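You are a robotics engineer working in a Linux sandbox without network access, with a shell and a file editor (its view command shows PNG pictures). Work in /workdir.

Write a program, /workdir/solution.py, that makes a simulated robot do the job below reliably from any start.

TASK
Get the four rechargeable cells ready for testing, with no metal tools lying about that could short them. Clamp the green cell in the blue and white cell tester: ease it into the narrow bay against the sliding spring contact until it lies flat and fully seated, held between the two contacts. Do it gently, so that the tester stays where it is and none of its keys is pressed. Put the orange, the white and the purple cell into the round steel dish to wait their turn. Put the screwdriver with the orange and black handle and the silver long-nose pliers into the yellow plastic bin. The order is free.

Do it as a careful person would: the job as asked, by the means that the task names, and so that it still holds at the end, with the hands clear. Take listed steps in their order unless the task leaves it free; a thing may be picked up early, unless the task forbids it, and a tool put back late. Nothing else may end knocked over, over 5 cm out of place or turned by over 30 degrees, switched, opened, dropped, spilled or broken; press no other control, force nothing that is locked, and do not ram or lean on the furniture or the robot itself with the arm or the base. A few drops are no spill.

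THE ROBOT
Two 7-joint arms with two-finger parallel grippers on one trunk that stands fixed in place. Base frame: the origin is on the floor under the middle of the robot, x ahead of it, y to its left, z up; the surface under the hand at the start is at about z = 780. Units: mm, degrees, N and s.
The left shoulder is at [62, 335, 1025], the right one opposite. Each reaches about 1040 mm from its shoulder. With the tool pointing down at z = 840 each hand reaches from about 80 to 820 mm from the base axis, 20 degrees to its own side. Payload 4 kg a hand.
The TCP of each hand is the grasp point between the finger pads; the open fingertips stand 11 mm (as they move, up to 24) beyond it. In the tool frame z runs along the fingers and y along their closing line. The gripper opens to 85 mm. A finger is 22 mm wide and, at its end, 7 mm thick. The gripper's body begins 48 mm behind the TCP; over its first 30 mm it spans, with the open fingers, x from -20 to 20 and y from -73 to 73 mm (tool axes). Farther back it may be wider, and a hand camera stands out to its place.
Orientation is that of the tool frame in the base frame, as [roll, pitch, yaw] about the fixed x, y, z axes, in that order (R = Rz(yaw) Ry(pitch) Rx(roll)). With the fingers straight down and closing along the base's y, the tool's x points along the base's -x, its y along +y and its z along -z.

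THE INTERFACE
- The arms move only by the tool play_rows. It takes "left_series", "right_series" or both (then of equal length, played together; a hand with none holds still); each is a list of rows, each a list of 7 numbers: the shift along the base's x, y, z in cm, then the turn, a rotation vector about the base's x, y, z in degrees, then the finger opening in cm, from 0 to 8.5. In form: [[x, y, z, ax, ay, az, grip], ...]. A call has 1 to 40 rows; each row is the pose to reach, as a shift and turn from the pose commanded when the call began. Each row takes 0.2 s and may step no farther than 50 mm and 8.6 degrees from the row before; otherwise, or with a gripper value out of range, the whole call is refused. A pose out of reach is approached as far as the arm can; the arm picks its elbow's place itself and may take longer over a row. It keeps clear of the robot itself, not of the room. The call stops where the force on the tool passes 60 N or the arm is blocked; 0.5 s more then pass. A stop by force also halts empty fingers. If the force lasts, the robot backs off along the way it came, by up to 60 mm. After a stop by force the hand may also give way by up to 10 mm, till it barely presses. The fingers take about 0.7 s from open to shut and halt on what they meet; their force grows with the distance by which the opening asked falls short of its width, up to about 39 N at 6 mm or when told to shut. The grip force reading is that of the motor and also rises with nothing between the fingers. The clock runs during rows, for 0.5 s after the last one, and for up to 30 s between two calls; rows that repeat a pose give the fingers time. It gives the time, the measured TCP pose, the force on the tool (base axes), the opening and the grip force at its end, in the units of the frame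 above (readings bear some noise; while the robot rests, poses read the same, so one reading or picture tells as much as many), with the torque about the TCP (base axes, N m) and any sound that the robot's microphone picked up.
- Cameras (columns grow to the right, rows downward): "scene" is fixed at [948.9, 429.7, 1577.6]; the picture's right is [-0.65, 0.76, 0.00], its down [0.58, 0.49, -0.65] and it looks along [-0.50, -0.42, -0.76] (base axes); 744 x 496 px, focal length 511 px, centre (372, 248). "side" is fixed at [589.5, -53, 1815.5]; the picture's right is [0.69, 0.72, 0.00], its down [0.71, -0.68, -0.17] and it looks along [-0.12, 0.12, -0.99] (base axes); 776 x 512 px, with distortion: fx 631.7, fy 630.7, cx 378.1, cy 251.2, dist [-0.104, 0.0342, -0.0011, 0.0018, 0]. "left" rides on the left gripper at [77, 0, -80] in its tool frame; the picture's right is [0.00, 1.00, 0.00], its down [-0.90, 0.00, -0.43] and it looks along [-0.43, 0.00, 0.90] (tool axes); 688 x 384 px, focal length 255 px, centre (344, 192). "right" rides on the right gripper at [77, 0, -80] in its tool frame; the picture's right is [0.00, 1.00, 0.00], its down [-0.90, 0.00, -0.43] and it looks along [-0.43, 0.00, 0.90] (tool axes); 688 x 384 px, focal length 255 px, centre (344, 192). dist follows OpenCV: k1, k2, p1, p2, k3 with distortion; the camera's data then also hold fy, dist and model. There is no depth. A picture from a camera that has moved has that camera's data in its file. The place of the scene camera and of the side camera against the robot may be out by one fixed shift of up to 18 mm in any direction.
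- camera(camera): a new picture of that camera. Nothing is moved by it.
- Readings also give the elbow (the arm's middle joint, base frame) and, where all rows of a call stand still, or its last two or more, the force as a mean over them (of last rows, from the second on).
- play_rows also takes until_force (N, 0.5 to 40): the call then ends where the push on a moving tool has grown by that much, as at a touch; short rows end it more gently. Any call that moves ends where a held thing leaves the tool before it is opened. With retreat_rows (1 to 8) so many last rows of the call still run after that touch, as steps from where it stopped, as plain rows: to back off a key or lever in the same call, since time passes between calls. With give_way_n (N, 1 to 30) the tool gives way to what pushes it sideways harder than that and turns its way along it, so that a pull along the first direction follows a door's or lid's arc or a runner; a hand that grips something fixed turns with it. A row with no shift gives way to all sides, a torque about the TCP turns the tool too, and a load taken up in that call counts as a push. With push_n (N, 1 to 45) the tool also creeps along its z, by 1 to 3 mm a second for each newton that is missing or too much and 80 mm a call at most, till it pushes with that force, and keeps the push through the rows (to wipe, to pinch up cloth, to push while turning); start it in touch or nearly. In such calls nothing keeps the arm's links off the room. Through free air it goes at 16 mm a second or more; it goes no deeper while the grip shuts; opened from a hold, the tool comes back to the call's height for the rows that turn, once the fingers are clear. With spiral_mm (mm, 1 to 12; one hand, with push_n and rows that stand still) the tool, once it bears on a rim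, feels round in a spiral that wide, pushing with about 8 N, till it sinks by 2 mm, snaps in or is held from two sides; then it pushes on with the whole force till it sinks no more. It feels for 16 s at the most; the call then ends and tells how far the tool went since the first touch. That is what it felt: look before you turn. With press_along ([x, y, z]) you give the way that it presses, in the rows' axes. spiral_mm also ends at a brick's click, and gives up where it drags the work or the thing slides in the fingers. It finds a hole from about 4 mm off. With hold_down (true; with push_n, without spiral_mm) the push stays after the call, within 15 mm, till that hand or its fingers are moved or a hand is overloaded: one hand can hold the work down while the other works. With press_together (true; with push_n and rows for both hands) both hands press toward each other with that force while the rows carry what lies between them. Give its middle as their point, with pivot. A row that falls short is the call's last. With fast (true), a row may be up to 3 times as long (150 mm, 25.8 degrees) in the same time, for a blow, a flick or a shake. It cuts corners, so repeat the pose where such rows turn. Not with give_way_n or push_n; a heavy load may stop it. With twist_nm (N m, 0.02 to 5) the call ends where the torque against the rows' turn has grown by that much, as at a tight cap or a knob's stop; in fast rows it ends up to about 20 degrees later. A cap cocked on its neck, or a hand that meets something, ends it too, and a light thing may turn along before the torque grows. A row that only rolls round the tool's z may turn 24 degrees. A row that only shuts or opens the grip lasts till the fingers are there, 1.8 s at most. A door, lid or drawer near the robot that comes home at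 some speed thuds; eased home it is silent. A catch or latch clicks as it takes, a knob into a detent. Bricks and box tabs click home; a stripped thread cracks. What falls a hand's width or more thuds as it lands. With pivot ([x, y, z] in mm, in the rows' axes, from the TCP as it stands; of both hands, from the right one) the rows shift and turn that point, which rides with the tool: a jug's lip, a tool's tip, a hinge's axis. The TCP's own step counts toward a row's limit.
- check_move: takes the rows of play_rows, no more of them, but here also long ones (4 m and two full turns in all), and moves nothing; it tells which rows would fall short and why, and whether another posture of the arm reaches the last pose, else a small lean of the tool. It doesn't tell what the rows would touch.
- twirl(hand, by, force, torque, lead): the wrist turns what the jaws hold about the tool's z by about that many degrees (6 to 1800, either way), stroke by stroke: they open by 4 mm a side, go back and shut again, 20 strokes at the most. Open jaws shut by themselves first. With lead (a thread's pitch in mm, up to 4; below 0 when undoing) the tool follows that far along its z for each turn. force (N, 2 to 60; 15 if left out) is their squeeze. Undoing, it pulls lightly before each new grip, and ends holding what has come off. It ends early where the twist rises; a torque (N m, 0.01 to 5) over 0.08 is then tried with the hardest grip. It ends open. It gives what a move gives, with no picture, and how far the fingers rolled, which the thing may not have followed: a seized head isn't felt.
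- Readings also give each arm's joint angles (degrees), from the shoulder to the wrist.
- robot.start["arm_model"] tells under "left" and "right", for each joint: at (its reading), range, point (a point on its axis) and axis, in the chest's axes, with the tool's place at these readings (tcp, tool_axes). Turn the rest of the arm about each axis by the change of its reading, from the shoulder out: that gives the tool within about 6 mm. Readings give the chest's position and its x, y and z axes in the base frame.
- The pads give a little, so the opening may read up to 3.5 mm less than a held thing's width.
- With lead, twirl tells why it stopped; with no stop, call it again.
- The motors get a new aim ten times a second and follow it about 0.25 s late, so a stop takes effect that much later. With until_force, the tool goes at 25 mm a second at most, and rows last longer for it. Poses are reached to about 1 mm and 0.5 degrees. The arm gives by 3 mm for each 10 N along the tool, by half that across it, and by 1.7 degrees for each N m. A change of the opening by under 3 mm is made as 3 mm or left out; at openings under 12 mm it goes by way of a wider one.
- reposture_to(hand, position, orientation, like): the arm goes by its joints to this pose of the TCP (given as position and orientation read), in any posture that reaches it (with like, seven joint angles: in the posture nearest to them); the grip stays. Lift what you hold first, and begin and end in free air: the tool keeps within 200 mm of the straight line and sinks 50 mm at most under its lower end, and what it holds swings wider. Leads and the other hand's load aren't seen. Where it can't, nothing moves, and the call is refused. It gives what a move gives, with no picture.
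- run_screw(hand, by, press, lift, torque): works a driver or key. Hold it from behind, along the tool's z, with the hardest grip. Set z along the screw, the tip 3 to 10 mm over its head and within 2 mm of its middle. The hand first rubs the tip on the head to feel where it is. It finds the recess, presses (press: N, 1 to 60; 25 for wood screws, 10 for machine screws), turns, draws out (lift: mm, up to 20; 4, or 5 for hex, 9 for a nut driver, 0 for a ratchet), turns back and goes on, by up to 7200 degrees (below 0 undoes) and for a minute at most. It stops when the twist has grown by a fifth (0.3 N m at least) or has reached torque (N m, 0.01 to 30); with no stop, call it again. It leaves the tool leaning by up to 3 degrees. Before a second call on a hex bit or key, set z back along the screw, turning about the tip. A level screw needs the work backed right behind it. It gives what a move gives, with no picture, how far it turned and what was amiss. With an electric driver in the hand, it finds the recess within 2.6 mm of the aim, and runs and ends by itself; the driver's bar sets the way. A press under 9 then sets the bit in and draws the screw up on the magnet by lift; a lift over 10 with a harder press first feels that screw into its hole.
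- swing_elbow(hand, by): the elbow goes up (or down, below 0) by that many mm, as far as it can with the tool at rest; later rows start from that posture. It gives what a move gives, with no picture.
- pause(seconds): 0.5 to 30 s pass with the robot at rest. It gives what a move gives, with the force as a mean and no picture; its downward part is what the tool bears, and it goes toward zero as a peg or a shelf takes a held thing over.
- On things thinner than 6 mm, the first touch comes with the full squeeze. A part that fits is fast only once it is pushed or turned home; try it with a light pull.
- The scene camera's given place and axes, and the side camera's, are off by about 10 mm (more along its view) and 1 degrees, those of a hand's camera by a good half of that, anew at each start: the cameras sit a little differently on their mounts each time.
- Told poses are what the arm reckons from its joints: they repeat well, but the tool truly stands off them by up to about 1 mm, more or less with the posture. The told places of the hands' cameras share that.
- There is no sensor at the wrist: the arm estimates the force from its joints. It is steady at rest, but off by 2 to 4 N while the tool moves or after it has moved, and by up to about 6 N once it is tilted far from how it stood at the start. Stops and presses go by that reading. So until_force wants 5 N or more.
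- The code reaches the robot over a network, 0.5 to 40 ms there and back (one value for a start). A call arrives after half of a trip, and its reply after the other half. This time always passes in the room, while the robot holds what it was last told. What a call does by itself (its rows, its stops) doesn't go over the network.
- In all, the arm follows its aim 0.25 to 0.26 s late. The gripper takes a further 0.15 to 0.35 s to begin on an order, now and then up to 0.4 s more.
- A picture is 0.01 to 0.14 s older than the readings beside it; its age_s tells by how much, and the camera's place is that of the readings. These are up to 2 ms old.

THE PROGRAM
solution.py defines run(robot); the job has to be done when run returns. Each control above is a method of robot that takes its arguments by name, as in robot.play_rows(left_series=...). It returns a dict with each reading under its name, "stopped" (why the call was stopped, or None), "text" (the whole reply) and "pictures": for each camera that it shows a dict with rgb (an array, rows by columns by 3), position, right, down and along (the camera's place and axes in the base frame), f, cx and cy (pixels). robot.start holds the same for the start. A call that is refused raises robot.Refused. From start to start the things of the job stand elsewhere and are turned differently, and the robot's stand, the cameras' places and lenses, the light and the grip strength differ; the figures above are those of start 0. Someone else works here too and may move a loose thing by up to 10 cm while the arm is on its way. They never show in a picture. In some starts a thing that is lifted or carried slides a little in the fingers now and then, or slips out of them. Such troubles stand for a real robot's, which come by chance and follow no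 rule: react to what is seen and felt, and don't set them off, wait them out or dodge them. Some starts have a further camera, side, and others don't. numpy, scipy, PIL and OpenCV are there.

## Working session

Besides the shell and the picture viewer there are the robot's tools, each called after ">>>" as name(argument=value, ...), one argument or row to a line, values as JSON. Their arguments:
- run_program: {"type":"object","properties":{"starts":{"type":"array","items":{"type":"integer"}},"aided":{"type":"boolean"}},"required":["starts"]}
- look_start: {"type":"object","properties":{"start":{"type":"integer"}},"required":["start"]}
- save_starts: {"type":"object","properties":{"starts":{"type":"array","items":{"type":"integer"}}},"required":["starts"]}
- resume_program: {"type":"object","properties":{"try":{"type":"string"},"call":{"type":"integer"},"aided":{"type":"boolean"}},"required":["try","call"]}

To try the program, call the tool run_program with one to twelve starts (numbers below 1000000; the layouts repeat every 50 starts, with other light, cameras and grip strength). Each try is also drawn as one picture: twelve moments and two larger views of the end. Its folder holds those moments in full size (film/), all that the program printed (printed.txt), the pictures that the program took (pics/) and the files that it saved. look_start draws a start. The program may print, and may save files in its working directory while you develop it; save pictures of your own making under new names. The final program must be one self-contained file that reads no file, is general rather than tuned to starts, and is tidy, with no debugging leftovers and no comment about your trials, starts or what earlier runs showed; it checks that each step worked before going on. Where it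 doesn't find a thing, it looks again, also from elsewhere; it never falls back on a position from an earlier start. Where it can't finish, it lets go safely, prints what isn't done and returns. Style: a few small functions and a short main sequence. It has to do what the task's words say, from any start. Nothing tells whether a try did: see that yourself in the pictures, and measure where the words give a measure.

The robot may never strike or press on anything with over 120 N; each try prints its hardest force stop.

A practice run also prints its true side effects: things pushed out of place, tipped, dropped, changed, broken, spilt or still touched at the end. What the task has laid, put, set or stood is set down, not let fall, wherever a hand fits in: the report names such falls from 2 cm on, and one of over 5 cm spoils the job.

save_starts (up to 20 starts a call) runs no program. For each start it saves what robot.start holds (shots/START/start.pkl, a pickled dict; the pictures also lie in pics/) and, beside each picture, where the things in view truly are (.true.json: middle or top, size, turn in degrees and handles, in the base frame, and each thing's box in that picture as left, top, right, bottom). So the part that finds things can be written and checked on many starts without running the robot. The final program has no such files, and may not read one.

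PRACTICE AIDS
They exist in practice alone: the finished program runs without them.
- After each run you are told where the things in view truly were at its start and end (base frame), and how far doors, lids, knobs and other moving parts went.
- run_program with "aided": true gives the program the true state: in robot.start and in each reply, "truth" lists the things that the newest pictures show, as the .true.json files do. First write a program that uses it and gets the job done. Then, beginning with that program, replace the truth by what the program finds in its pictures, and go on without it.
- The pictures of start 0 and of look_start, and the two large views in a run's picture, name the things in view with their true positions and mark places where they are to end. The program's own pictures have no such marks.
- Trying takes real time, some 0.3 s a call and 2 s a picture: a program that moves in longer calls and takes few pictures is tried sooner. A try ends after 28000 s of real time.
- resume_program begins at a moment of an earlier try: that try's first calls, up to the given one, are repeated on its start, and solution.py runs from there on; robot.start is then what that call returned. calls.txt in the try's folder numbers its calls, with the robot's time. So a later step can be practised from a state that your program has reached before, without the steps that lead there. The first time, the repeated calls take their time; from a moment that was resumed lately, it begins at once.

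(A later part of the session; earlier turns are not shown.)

```bash
cd /workdir; cat > dev/mont.py <<'E'
import cv2,numpy as np,pickle,sys
def mont(ims,cols,out,labels=None):
    ims=[i.copy() for i in ims]
    for k,i in enumerate(ims): cv2.putText(i,str(labels[k] if labels else k),(5,20),0,.6,(255,0,0),2)
    while len(ims)%cols: ims.append(ims[0]*0)
    cv2.imwrite(out,np.vstack([np.hstack(ims[i:i+cols]) for i in range(0,len(ims),cols)])[...,::-1])
if __name__=='__main__':
    S=pickle.load(open(sys.argv[1],'rb')); a,b=int(sys.argv[2]),int(sys.argv[3])
    idx=list(range(len(S)))[a:b]
    mont([S[i]['pic']['rgb'] for i in idx],int(sys.argv[4]) if len(sys.argv)>4 else 3,'/workdir/view/a.jpg',idx)
E
python3 dev/mont.py runs/005_start8/shots.pkl 0 12; cp view/a.jpg view/b.jpg;  python3 dev/mont.py runs/005_start8/shots.pkl 24 30
```

```text
(no output)
```

View /workdir/view/b.jpg

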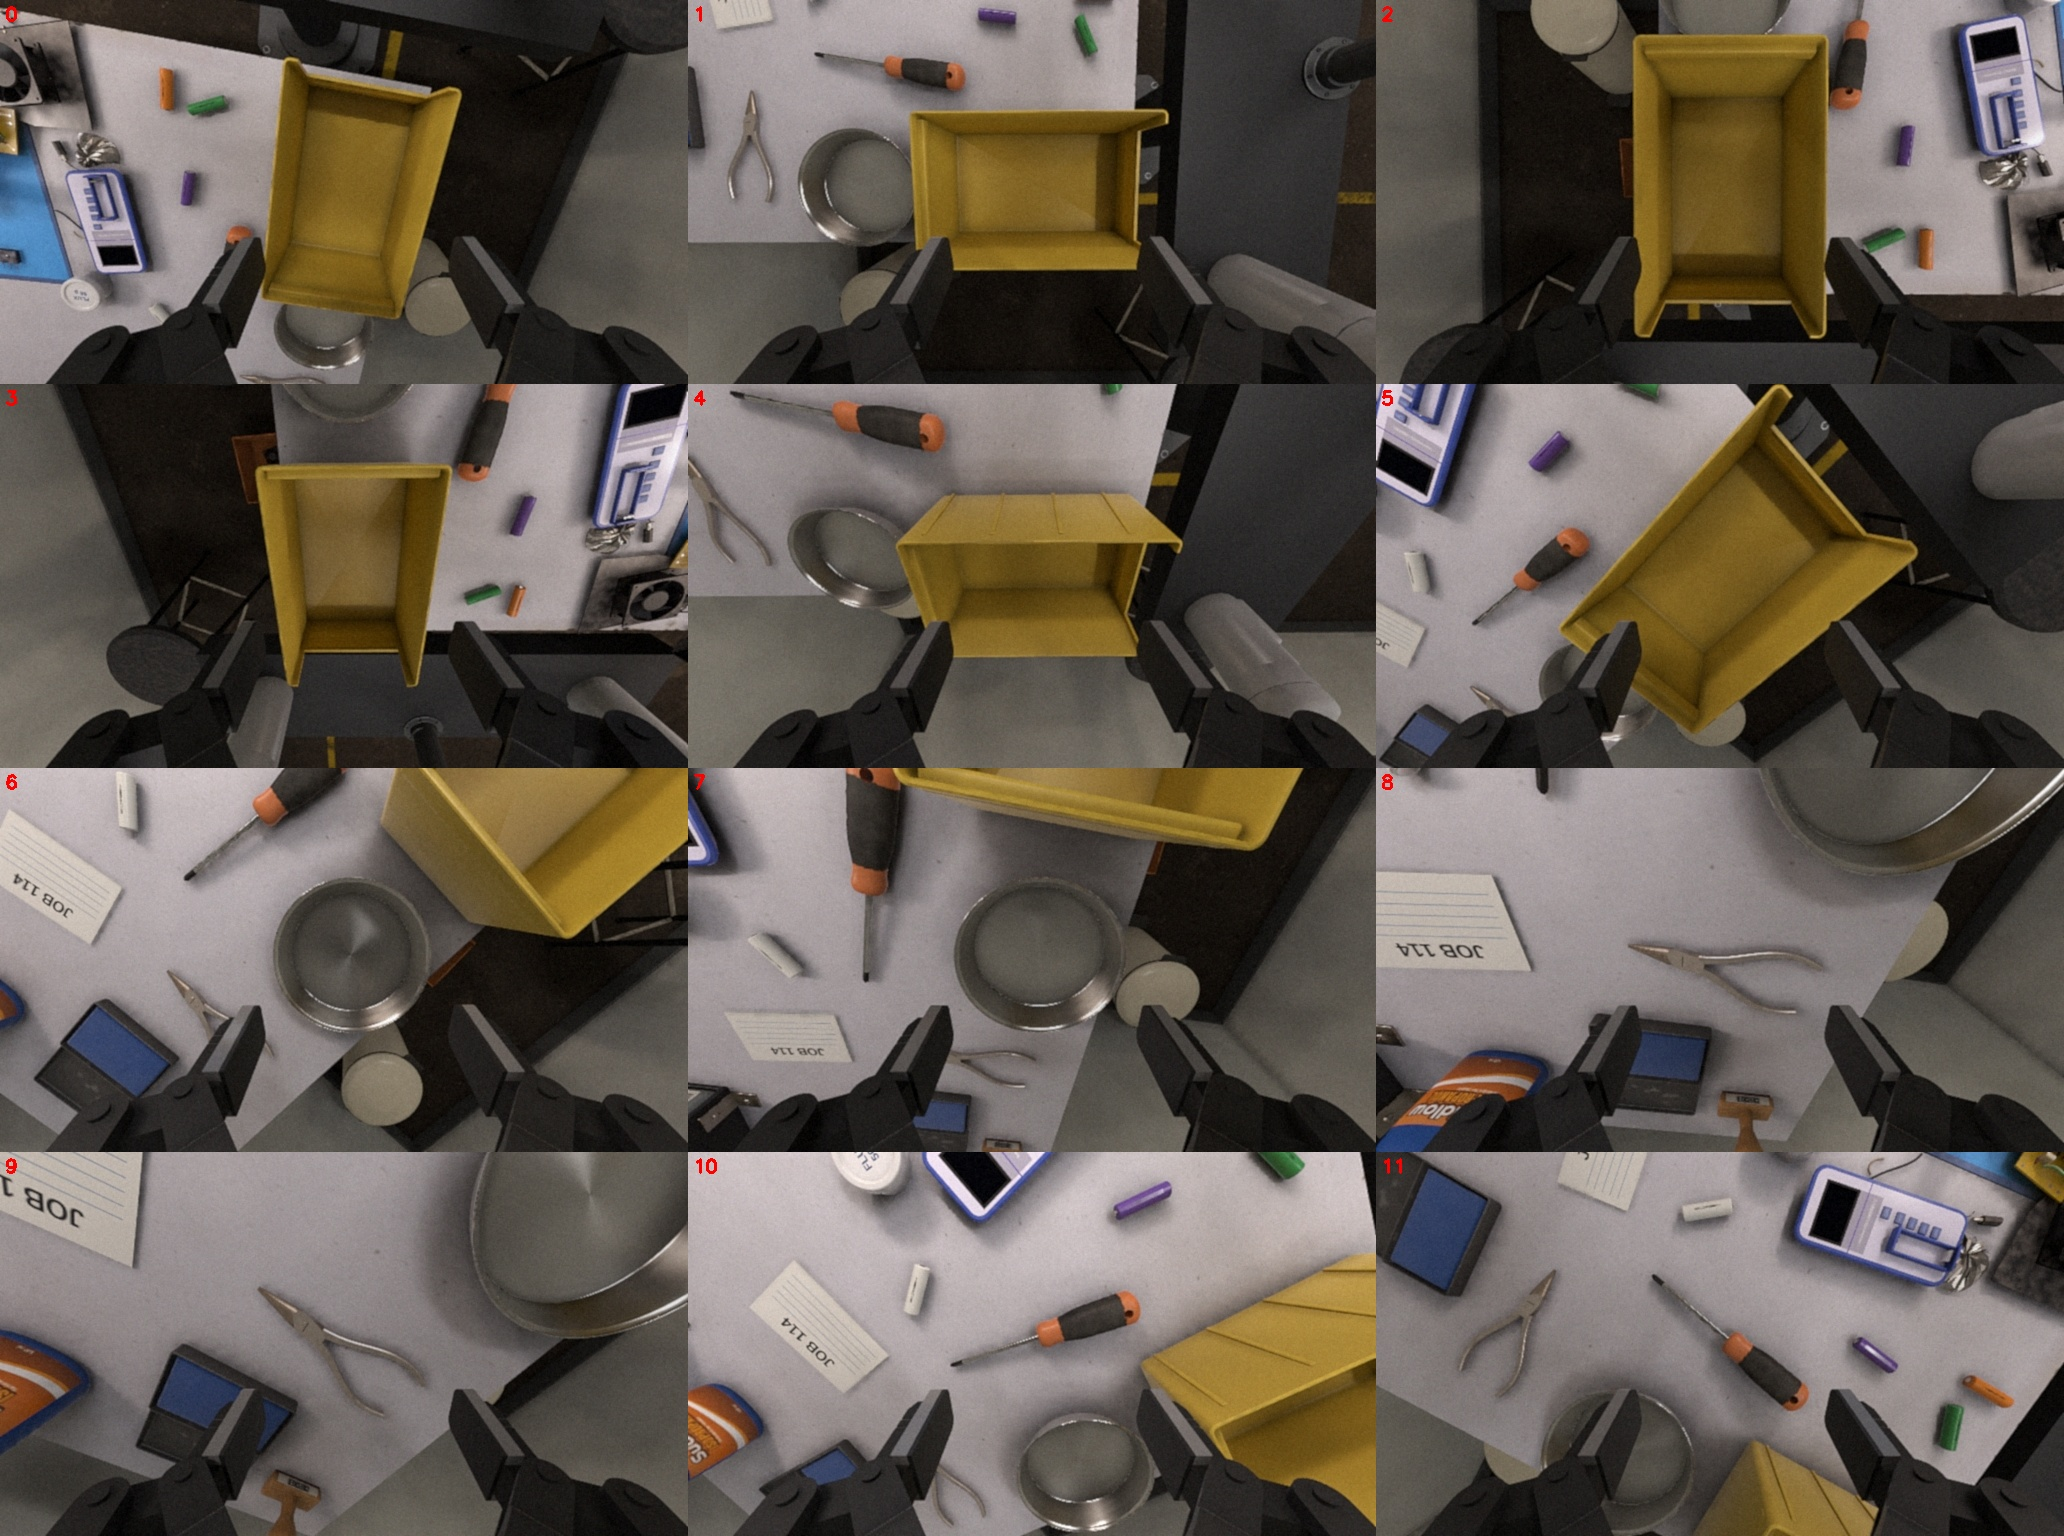

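View /workdir/view/a.jpg

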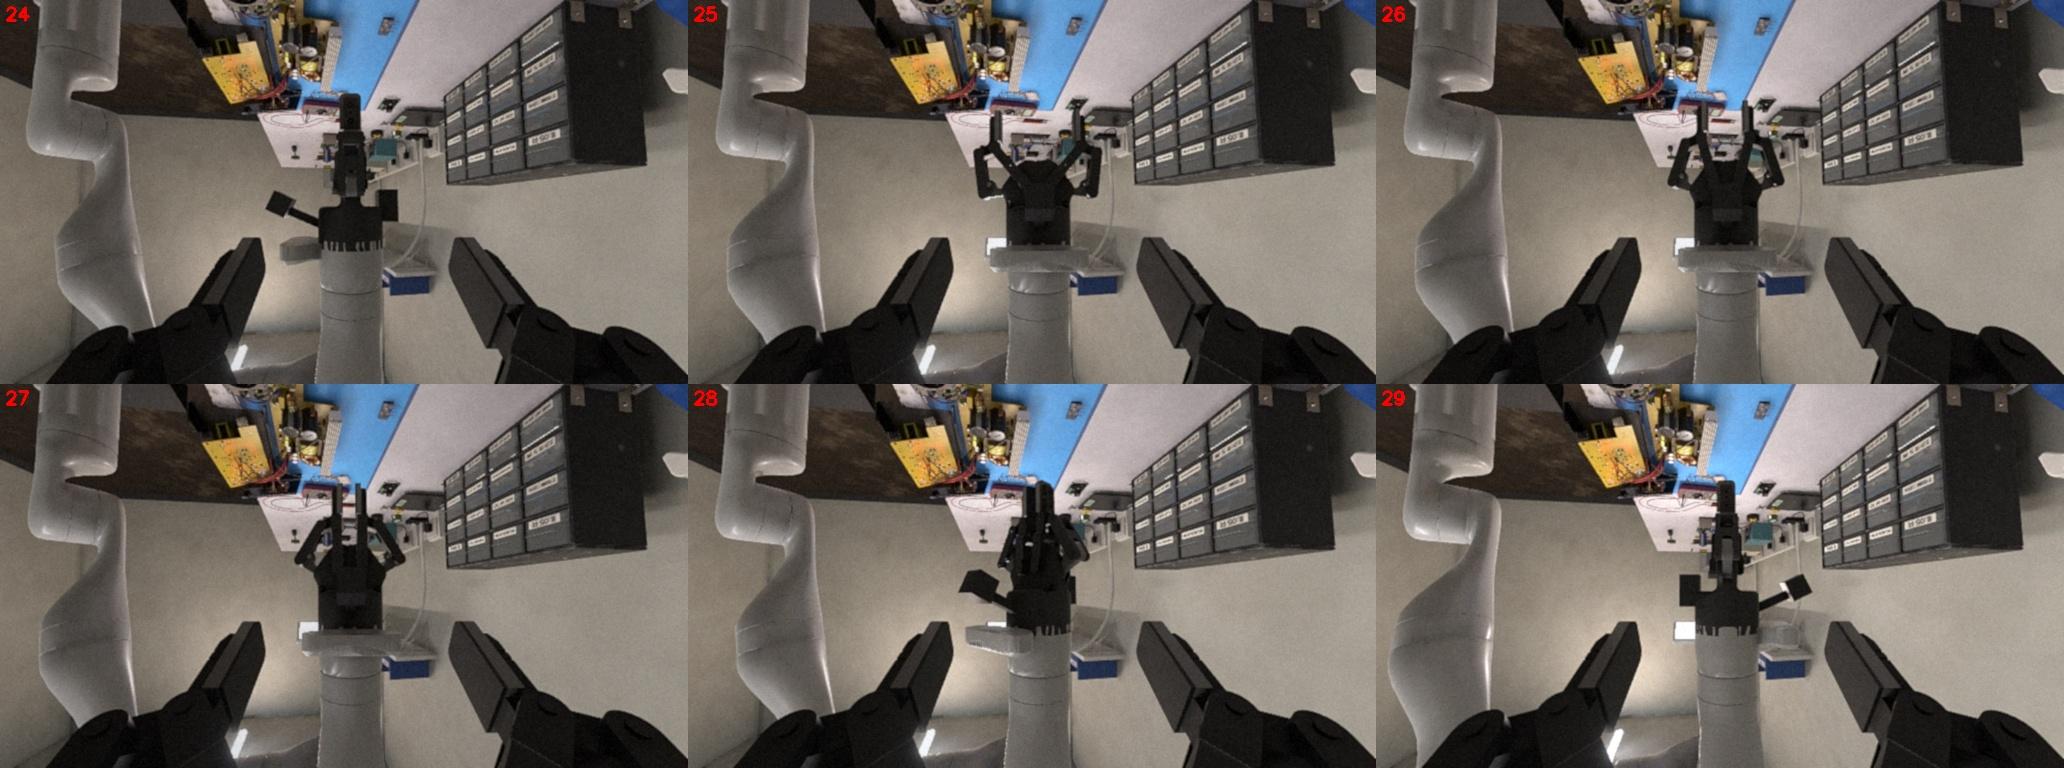

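```bash
cd /workdir; cat > dev/ba.py <<'E'
import cv2,numpy as np,pickle,itertools,time
from scipy.spatial.transform import Rotation as Rot
from scipy.optimize import least_squares
def cam(s,x):
    p=s['pic']; A=np.array([p['right'],p['down'],p['along']]).T
    u,_,vt=np.linalg.svd(A); A=u@vt
    return p['position']+A@x[:3], A@Rot.from_rotvec(x[3:6],degrees=True).as_matrix()
def rays(s,uv,x):
    c,A=cam(s,x); p=s['pic']; f=p['f']*(1+(x[6] if len(x)>6 else 0)/100)
    o=x[7:9] if len(x)>7 else np.zeros(2)
    d=np.c_[(uv-[p['cx'],p['cy']]-o)/f,np.ones(len(uv))]@A.T
    return c,d/np.linalg.norm(d,axis=1)[:,None]
def proj(s,P,x):
    c,A=cam(s,x); p=s['pic']; q=(np.asarray(P)-c)@A
    return q[...,:2]/q[...,2:]*p['f']+[p['cx'],p['cy']]
def feats(s):
    g=cv2.cvtColor(s['pic']['rgb'],cv2.COLOR_RGB2GRAY)
    m=np.full(g.shape,255,np.uint8); m[230:,:275]=0; m[230:,415:]=0
    k,d=cv2.SIFT_create(1500,contrastThreshold=.02,enable_precise_upscale=True).detectAndCompute(g,m)
    return np.array([a.pt for a in k])+.5,d
def resid(S,M,x):
    out=[]
    for i,j,a,b in M:
        c1,d1=rays(S[i],a,x); c2,d2=rays(S[j],b,x)
        t=c2-c1; n1=np.cross(t,d1); n2=np.cross(t,d2)
        out.append((n1*d2).sum(1)/np.sqrt((n1**2).sum(1)+(n2**2).sum(1))*255)
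    return np.concatenate(out)
def calibrate(S,n=6,verbose=True):
    F=[feats(s) for s in S]; M=[]
    for i,j in itertools.combinations(range(len(S)),2):
        if np.linalg.norm(S[i]['pic']['position']-S[j]['pic']['position'])<20: continue
        m=[a for a,b in cv2.BFMatcher().knnMatch(F[i][1],F[j][1],k=2) if a.distance<.7*b.distance]
        if len(m)<8: continue
        a=F[i][0][[k.queryIdx for k in m]]; b=F[j][0][[k.trainIdx for k in m]]
        ok=abs(resid(S,[(i,j,a,b)],np.zeros(6)))<20
        if ok.sum()>5: M.append((i,j,a[ok],b[ok]))
    x=np.zeros(n)
    for sc in (3,1,.4):
        r=least_squares(lambda x:resid(S,M,x),x,loss='cauchy',f_scale=sc); x=r.x
    e=resid(S,M,x)
    if verbose: print(len(e),'med',np.median(abs(e)).round(3),x.round(2),'sd',(np.sqrt(np.diag(np.linalg.inv(r.jac.T@r.jac)))*.3).round(2))
    return x
def tri(obs):
    A=np.zeros((3,3));b=np.zeros(3)
    for c,d in obs:
        P=np.eye(3)-np.outer(d,d);A+=P;b+=P@c
    X=np.linalg.solve(A,b)
    return X,[np.linalg.norm(np.cross(X-c,d)) for c,d in obs]
if __name__=='__main__':
    S=pickle.load(open('runs/005_start8/shots.pkl','rb'))
    for s in S[:3]+S[12:15]:
        print(s['R'].T@(s['pic']['position']-s['p']),s['R'].T@s['pic']['along'],s['R'].T@s['pic']['right'],s['pic']['f'],s['pic']['age_s'])
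    for g in (S[:12],S[12:24],S[12:24:2],S[13:24:2],S[0:12:2],S[1:12:2]):
        calibrate(g); calibrate(g,7);calibrate(g,9)
E
time python3 dev/ba.py
```

```text
[ 76.70423907  -1.19535585 -80.60794522] [-4.30827458e-01 -6.97552230e-04  9.02449148e-01] [4.67420147e-04 1.00001679e+00 9.70216856e-04] 255.3 0.046
[ 77.61098137  -0.43954575 -80.36312817] [-4.29571141e-01 -5.23542745e-04  9.02974585e-01] [-6.93679718e-04  1.00000364e+00  2.64990697e-04] 255.3 0.032
[ 77.74707834   0.72880138 -80.29371494] [-4.29666376e-01 -5.39441315e-04  9.02947653e-01] [5.24958595e-04 1.00000892e+00 7.93360700e-04] 255.3 0.049
[ 76.           1.0614191  -79.40197346] [-4.31000000e-01 -4.25187169e-04  9.02302116e-01] [-5.00000000e-04  1.00000214e+00  3.54668436e-04] 255.3 0.028
[ 78.26095245   0.96083158 -79.73851092] [-0.43012506  0.0009756   0.90275176] [ 1.01221578e-04  9.99999698e-01 -1.04550503e-03] 255.3 0.043
[ 78.03240468   1.0584901  -79.32637278] [-0.43092394  0.00151271  0.90240531] [ 8.32004992e-04  1.00000444e+00 -1.35178058e-03] 255.3 0.038
518 med 0.434 [-5.72  1.79 -1.56 -0.45 -0.36  0.2 ] sd [0.18 0.31 0.43 0.05 0.02 0.03]
518 med 0.416 [-5.55  1.96 -3.67 -0.42 -0.39  0.22  0.8 ] sd [0.19 0.31 0.8  0.05 0.02 0.03 0.25]
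518 med 0.418 [-5.7   2.47 -4.78 -0.55 -0.44  0.22  1.03 -0.55  1.04] sd [0.24 0.43 1.09 0.09 0.03 0.03 0.31 0.3  0.58]
985 med 0.509 [-0.32  4.55 -7.14 -0.1  -0.11 -0.37] sd [0.08 0.11 0.46 0.03 0.02 0.07]
985 med 0.503 [-0.37  4.4  -6.81 -0.1  -0.08 -0.29  2.58] sd [0.08 0.12 0.46 0.03 0.02 0.08 0.38]
985 med 0.493 [-0.43  4.34 -6.85 -0.42  0.09 -0.33  3.08  0.76  1.52] sd [0.09 0.12 0.48 0.18 0.12 0.07 0.41 0.5  0.85]
100 med 0.571 [-0.54  5.38 -6.76  0.16 -0.03 -0.67] sd [0.24 0.24 2.39 0.1  0.06 0.16]
100 med 0.509 [ -1.65   3.47 -12.1   -0.44   0.24   0.29  10.59] sd [0.36 0.49 2.72 0.18 0.1  0.23 1.2 ]
100 med 0.47 [ -1.1    3.34 -13.17  -1.55  -1.27   1.64  16.24  -7.01   6.57] sd [0.43 0.49 2.94 0.47 0.33 0.31 1.1  1.39 2.35]
290 med 0.372 [-0.17  3.57 -4.8  -0.17 -0.16 -0.33] sd [0.14 0.23 0.69 0.04 0.04 0.18]
290 med 0.324 [-0.2   3.47 -4.21 -0.15 -0.13 -0.55  2.94] sd [0.12 0.23 0.81 0.05 0.04 0.19 0.71]
290 med 0.324 [-0.36  2.14 -2.53 -2.75  0.14  0.13  7.87  1.27 12.18] sd [0.14 0.4  1.03 0.67 0.26 0.24 1.72 1.22 3.36]
112 med 0.448 [-3.58 -1.23 -0.35 -0.89 -0.49  0.04] sd [0.38 0.8  0.78 0.13 0.04 0.06]
112 med 0.457 [-6.69  8.25 13.21  0.34 -0.1   0.37 -6.92] sd [0.44 0.32 1.42 0.04 0.05 0.05 0.35]
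112 med 0.419 [-6.51  9.87  3.73 -0.85 -0.41 -0.06 -3.56 -0.19  9.16] sd [0.82 0.46 1.61 0.15 0.09 0.06 0.45 1.12 1.03]
83 med 0.38 [-5.31 -0.76  0.33 -0.79 -0.42  0.2 ] sd [0.58 1.03 1.42 0.14 0.06 0.05]
83 med 0.409 [-4.93 -0.54 -3.93 -0.74 -0.45  0.25  1.58] sd [0.51 0.95 2.58 0.14 0.05 0.06 0.82]
83 med 0.424 [-6.96 -5.47 -3.23 -0.83 -0.7   0.11  2.74 -3.62 -3.14] sd [0.72 0.82 2.57 0.33 0.11 0.07 0.74 1.   1.75]
real	0m32.606s
user	0m39.290s
sys	0m1.083s
```

```bash
cd /workdir; cat > dev/t1.py <<'E'
import sys; sys.path.insert(0,'dev')
from ba import *
import copy
S=pickle.load(open('runs/005_start8/shots.pkl','rb'))
Ms=np.array([[s['R'].T@s['pic'][k] for k in('right','down','along')] for s in S]); print(Ms.mean(0), Ms.std(0))
np.set_printoptions(suppress=True,precision=2)
for s in S[:24]: print(s['side'], s['pic']['position']-(s['p']+s['R']@[77,0,-80]), s['p'], s['all'][s['side']+'_joint angles'])
M=Ms.mean(0)
S2=copy.deepcopy(S)
for s in S2:
    s['pic']['position']=s['p']+s['R']@[77,0,-80]
    for k,m in zip(('right','down','along'),M): s['pic'][k]=s['R']@m
for X in (S,S2):
  for g in (X[:12],X[12:24]):
    calibrate(g)
E
time python3 dev/t1.py; python3 - <<'E'
import sys; sys.path.insert(0,'/workdir/dev')
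from mont import *
S=pickle.load(open('/workdir/runs/005_start8/shots.pkl','rb'))
idx=[14,15,16,17,18,19,20,21,22]
mont([cv2.resize(S[i]['pic']['rgb'][122:252,264:424],None,fx=4,fy=4,interpolation=cv2.INTER_CUBIC) for i in idx],3,'/workdir/view/a.jpg',idx)
E
```

```text
[[-2.82301140e-04  1.00000055e+00 -2.27294012e-04]
 [-9.02668881e-01 -3.14196453e-04 -4.30323779e-01]
 [-4.30315852e-01  7.99385633e-05  9.02680263e-01]] [[7.00987786e-04 2.07792385e-05 1.10704912e-03]
 [3.80197020e-04 8.30727491e-04 8.09239315e-04]
 [7.95439935e-04 9.88685983e-04 3.88166893e-04]]
left [ 0.6  -1.11  0.54] [ 366.1  162.3 1038.8] [6.1, 14.4, -22.6, 93.5, -0.6, 81.4, 141.5]
left [ 0.44 -0.45  0.55] [ 385.   182.  1039.8] [-2.1, 5.2, -10.2, 106.0, -20.3, 67.5, 89.5]
left [ 0.56 -0.73  0.58] [351.1 166.  996.8] [-42.1, -17.4, -67.8, 125.4, -7.3, 39.2, -23.4]
left [ 0.36 -0.91  0.34] [ 436.4  165.4 1032.6] [-115.1, -26.2, -113.7, 89.9, -24.0, 79.9, 3.7]
left [ 0.29 -0.58  0.59] [ 384.3   80.5 1020.8] [-111.1, -24.9, -136.5, 86.3, -8.2, 80.2, 64.5]
left [ 0.38 -0.56  0.45] [381.1 161.7 990.9] [-135.5, -16.2, -144.0, 101.8, -18.6, 71.6, 132.8]
left [ 0.32 -0.72  0.4 ] [616.9 172.2 961.1] [-159.4, -50.7, -143.8, 50.6, -36.7, 97.0, 141.3]
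left [ 0.51 -0.98  0.47] [585.7 163.4 939. ] [-145.4, -41.9, -142.2, 71.8, -25.1, 74.5, 172.8]
left [ 0.38 -0.6   0.62] [750.4 110.9 882.6] [-157.8, -68.4, -145.5, 21.8, -29.9, 88.9, 159.9]
left [ 0.49 -0.77  0.63] [754.8 109.4 882. ] [-163.0, -75.1, -157.9, 3.7, -20.2, 99.0, 129.8]
left [ 0.52 -0.86  0.88] [576.    4.8 954.3] [-139.5, -49.5, -141.1, 54.4, -37.7, 87.4, 110.9]
left [ 0.42 -0.83  0.31] [569.6  28.5 953.4] [-129.6, -39.2, -130.4, 83.7, -50.6, 63.2, 70.5]
right [ 1.    1.06 -0.6 ] [ 412.  -158.1  989.7] [28.5, 14.7, 3.3, 100.3, -0.8, 65.1, 155.0]
right [ 0.96  1.26 -0.27] [ 463.4 -105.6  989. ] [42.0, 23.9, 19.3, 87.7, -8.2, 69.9, 68.6]
right [ 0.83  1.23 -0.67] [ 464.1 -161.7  871.4] [33.6, 29.4, 16.1, 103.7, -10.7, 48.2, 89.5]
right [ 0.82  1.32 -0.44] [ 461.7 -145.4  853.7] [57.7, 40.7, 28.7, 96.5, 5.8, 56.2, 65.0]
right [ 0.86  1.35 -0.6 ] [ 459.1 -136.3  851.4] [64.1, 47.1, 31.4, 91.5, 10.0, 63.0, 58.1]
right [ 0.74  1.14 -0.46] [ 470.1 -147.   854. ] [50.1, 49.3, 34.0, 80.1, -10.1, 77.0, 42.3]
right [0.7  0.88 0.03] [ 480.1 -153.3  852.8] [37.9, 56.9, 38.9, 68.1, -28.0, 95.4, 12.7]
right [ 0.66  1.4  -0.53] [ 451.  -159.8  853.2] [54.8, 35.9, 47.1, 107.8, -33.9, 51.1, 21.2]
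right [ 0.56  1.42 -0.61] [ 429.2 -164.3  842.5] [38.1, 22.3, 10.4, 136.0, -60.3, -4.0, 43.7]
right [ 0.97  1.23 -0.67] [ 469.9 -163.5  871.6] [51.8, 44.0, 59.2, 98.3, -45.3, 72.3, -17.5]
right [ 0.41  1.01 -0.3 ] [ 467.6 -173.8  852.3] [35.7, 46.5, 56.0, 107.5, -65.1, 79.6, -27.6]
right [ 0.81  1.26 -0.3 ] [ 493.2 -150.1  944. ] [56.4, 34.5, 54.9, 92.1, -29.7, 69.1, 16.7]
518 med 0.434 [-5.72  1.79 -1.56 -0.45 -0.36  0.2 ] sd [0.18 0.31 0.43 0.05 0.02 0.03]
985 med 0.509 [-0.32  4.55 -7.14 -0.1  -0.11 -0.37] sd [0.08 0.11 0.46 0.03 0.02 0.07]
518 med 0.48 [-5.42  1.34 -0.58 -0.52 -0.4   0.13] sd [0.19 0.33 0.42 0.05 0.02 0.03]
985 med 0.497 [-0.42  4.89 -5.36 -0.03 -0.1  -0.36] sd [0.08 0.1  0.43 0.03 0.02 0.08]
real	0m9.823s
user	0m11.819s
sys	0m0.658s
```

View /workdir/view/a.jpg

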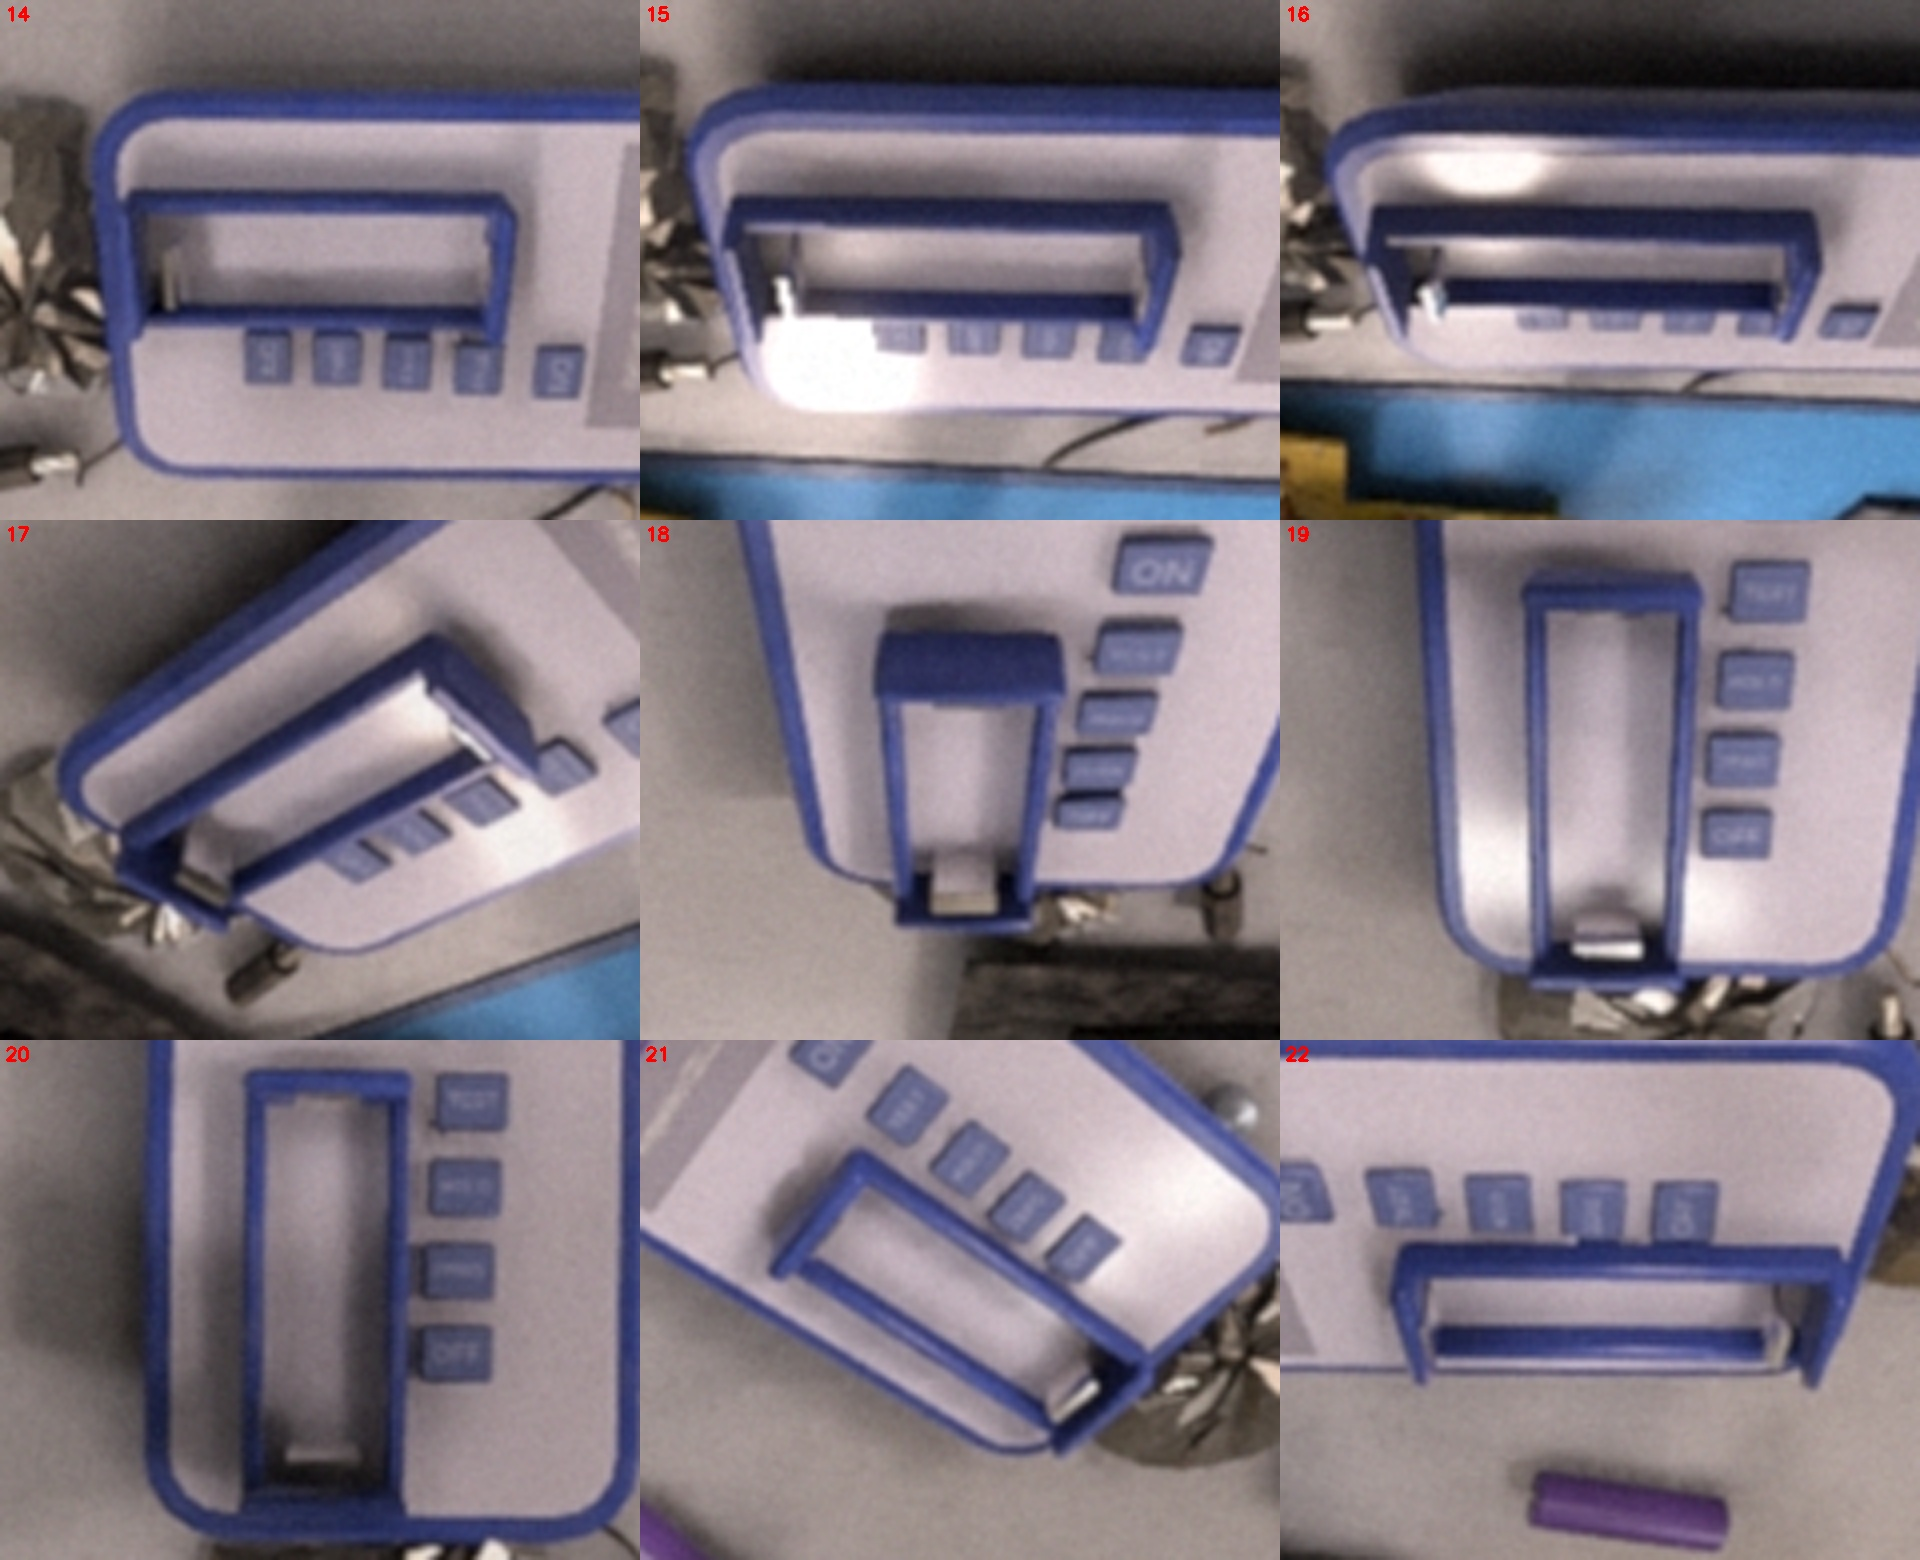

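```bash
cd /workdir; cat > dev/t2.py <<'E'
import sys; sys.path.insert(0,'dev')
from ba import *
from mont import mont
S=pickle.load(open('runs/005_start8/shots.pkl','rb'))
xr=np.array([-0.32,4.55,-7.14,-0.1,-0.11,-0.37]); xl=np.array([-5.72,1.79,-1.56,-0.45,-0.36,0.2])
def ortho(s,x,c,yaw,ur,vr,k):
    u,v=np.meshgrid(np.arange(ur[0],ur[1],1/k),np.arange(vr[1],vr[0],-1/k))
    a=np.radians(yaw)
    P=np.dstack([c[0]+u*np.cos(a)-v*np.sin(a),c[1]+u*np.sin(a)+v*np.cos(a),u*0+c[2]])
    q=(proj(s,P,x)-.5).astype('f4')
    im=cv2.remap(s['pic']['rgb'],q[...,0],q[...,1],cv2.INTER_CUBIC)
    for t in range(int(np.ceil(ur[0]/10))*10,int(ur[1]),10):
        for w in range(int(np.ceil(vr[0]/10))*10,int(vr[1]),10):
            cv2.circle(im,(int((t-ur[0])*k),int((vr[1]-w)*k)),3 if t==0 and w==0 else 1,(255,0,0),-1)
    return im
if __name__=='__main__':
    mont([ortho(S[i],xr,[464,-157,798],11.5,(-50,130),(-60,30),5) for i in (12,13,14,19,20,23)],2,'view/a.png')
E
python3 dev/t2.py
```

```text
(no output)
```

View /workdir/view/a.png

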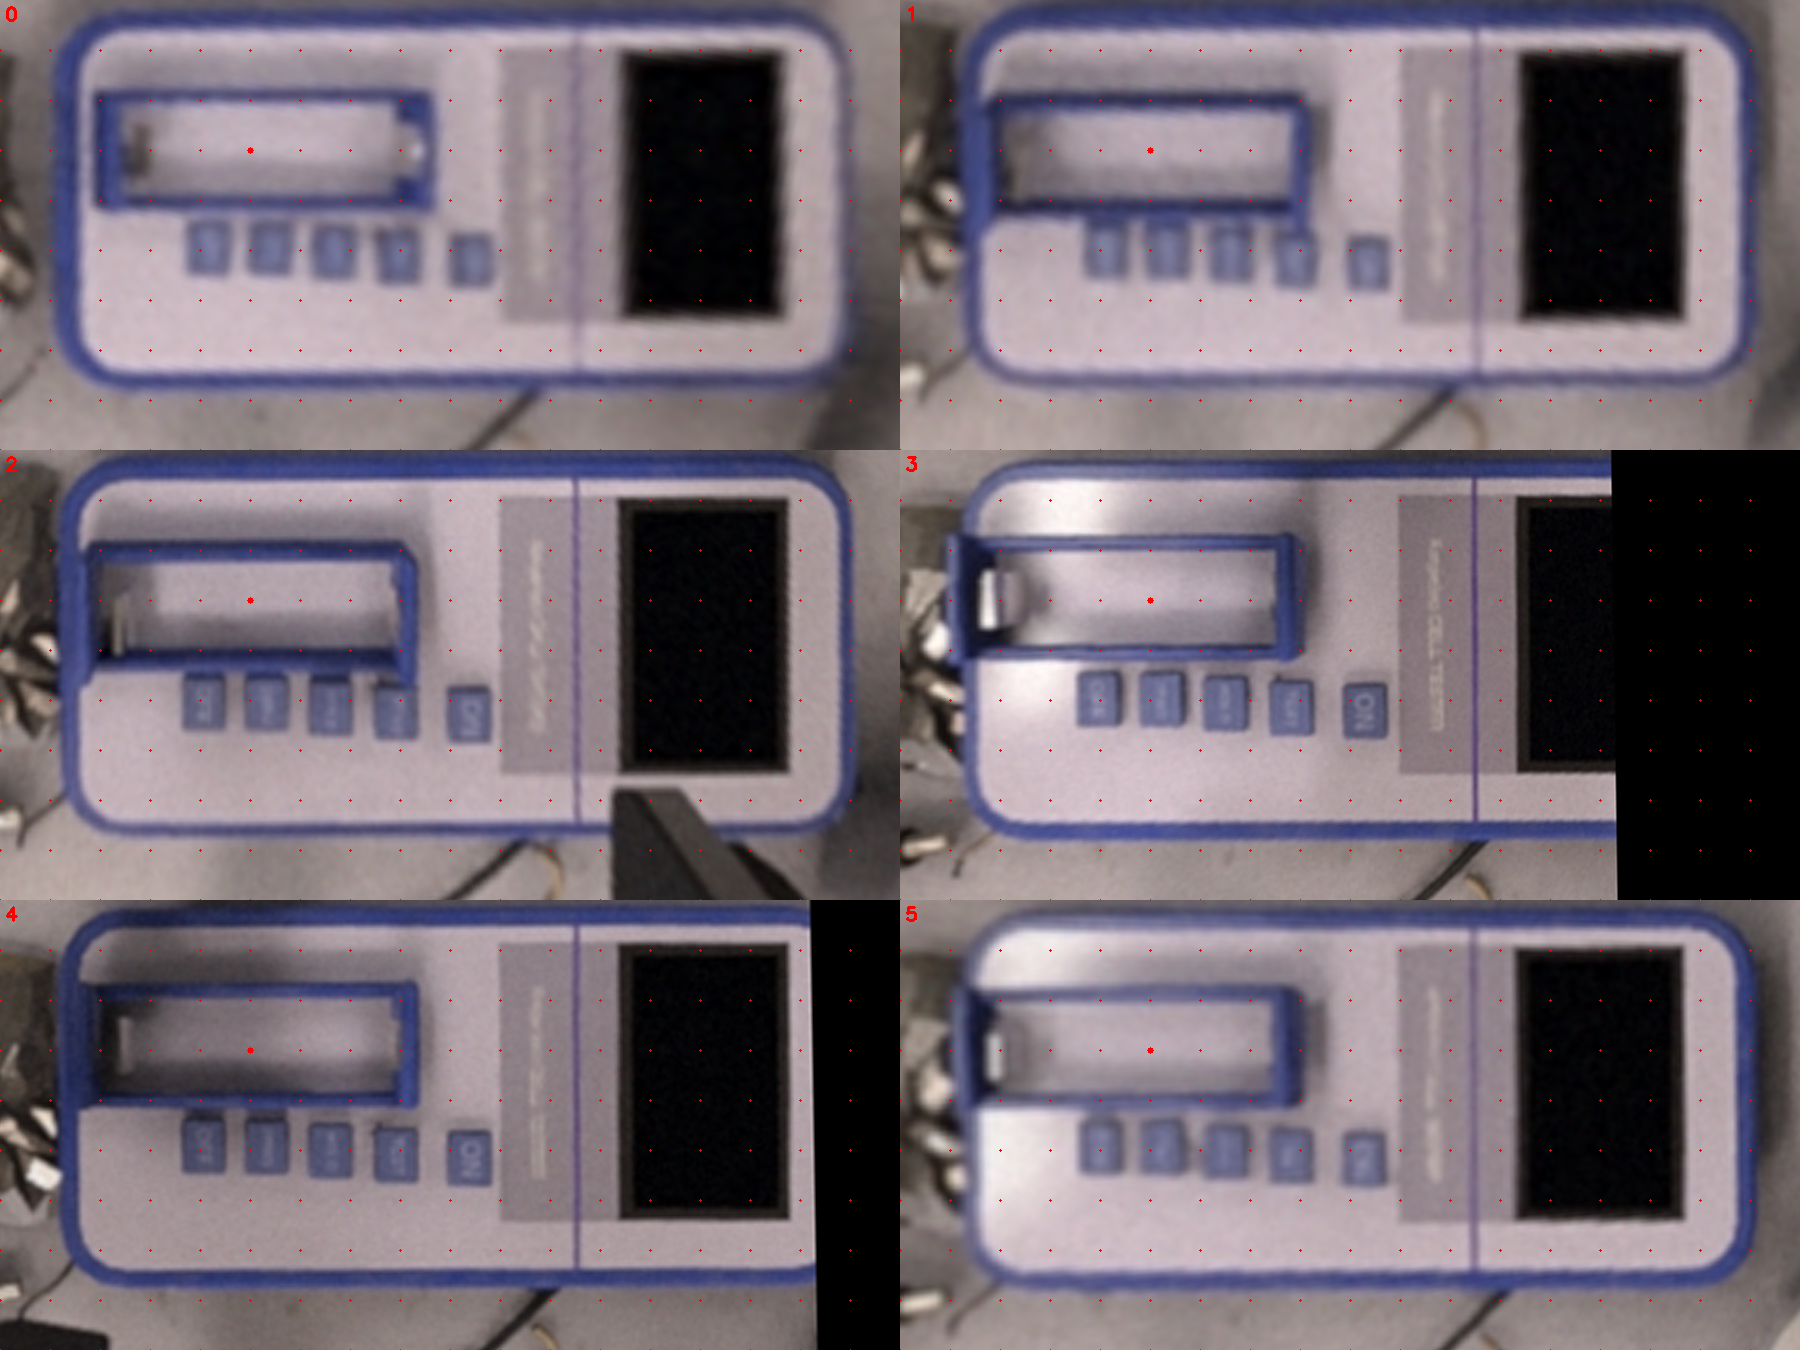

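```bash
cd /workdir; cat > dev/t3.py <<'E'
import sys; sys.path.insert(0,'dev')
from t2 import *
def plane(s,x,c,e1,e2,ur,vr,k,g=5):
    u,v=np.meshgrid(np.arange(ur[0],ur[1],1/k),np.arange(vr[1],vr[0],-1/k))
    P=np.array(c)+u[...,None]*e1+v[...,None]*e2
    q=(proj(s,P,x)-.5).astype('f4')
    im=cv2.remap(s['pic']['rgb'],q[...,0],q[...,1],cv2.INTER_CUBIC)
    for t in range(int(np.ceil(ur[0]/g))*g,int(ur[1]),g):
        for w in range(int(np.ceil(vr[0]/g))*g,int(vr[1]),g):
            cv2.circle(im,(int((t-ur[0])*k),int((vr[1]-w)*k)),4 if t==0 and w==0 else 2 if t==0 or w==0 else 1,(255,0,0),-1)
    return im
a=np.radians(11.5); U=np.array([np.cos(a),np.sin(a),0]); V=np.array([-U[1],U[0],0]); Z=np.array([0,0,1.]); c=np.array([464,-157,798.])
if __name__=='__main__':
    ims=[plane(S[i],xr,c+V*v,U,Z,(-40,40),(-10,20),11) for i,v in ((16,11.5),(16,-9.2),(16,5.5),(16,-5.5),(22,-11.5),(22,9.2),(22,-5.5),(22,5.5))]
    ims+=[plane(S[18],xr,c+U*u,V,Z,(-40,40),(-10,20),11) for u in (32,-23.5)]
    mont(ims,2,'view/a.png')
E
python3 dev/t3.py
```

```text
(no output)
```

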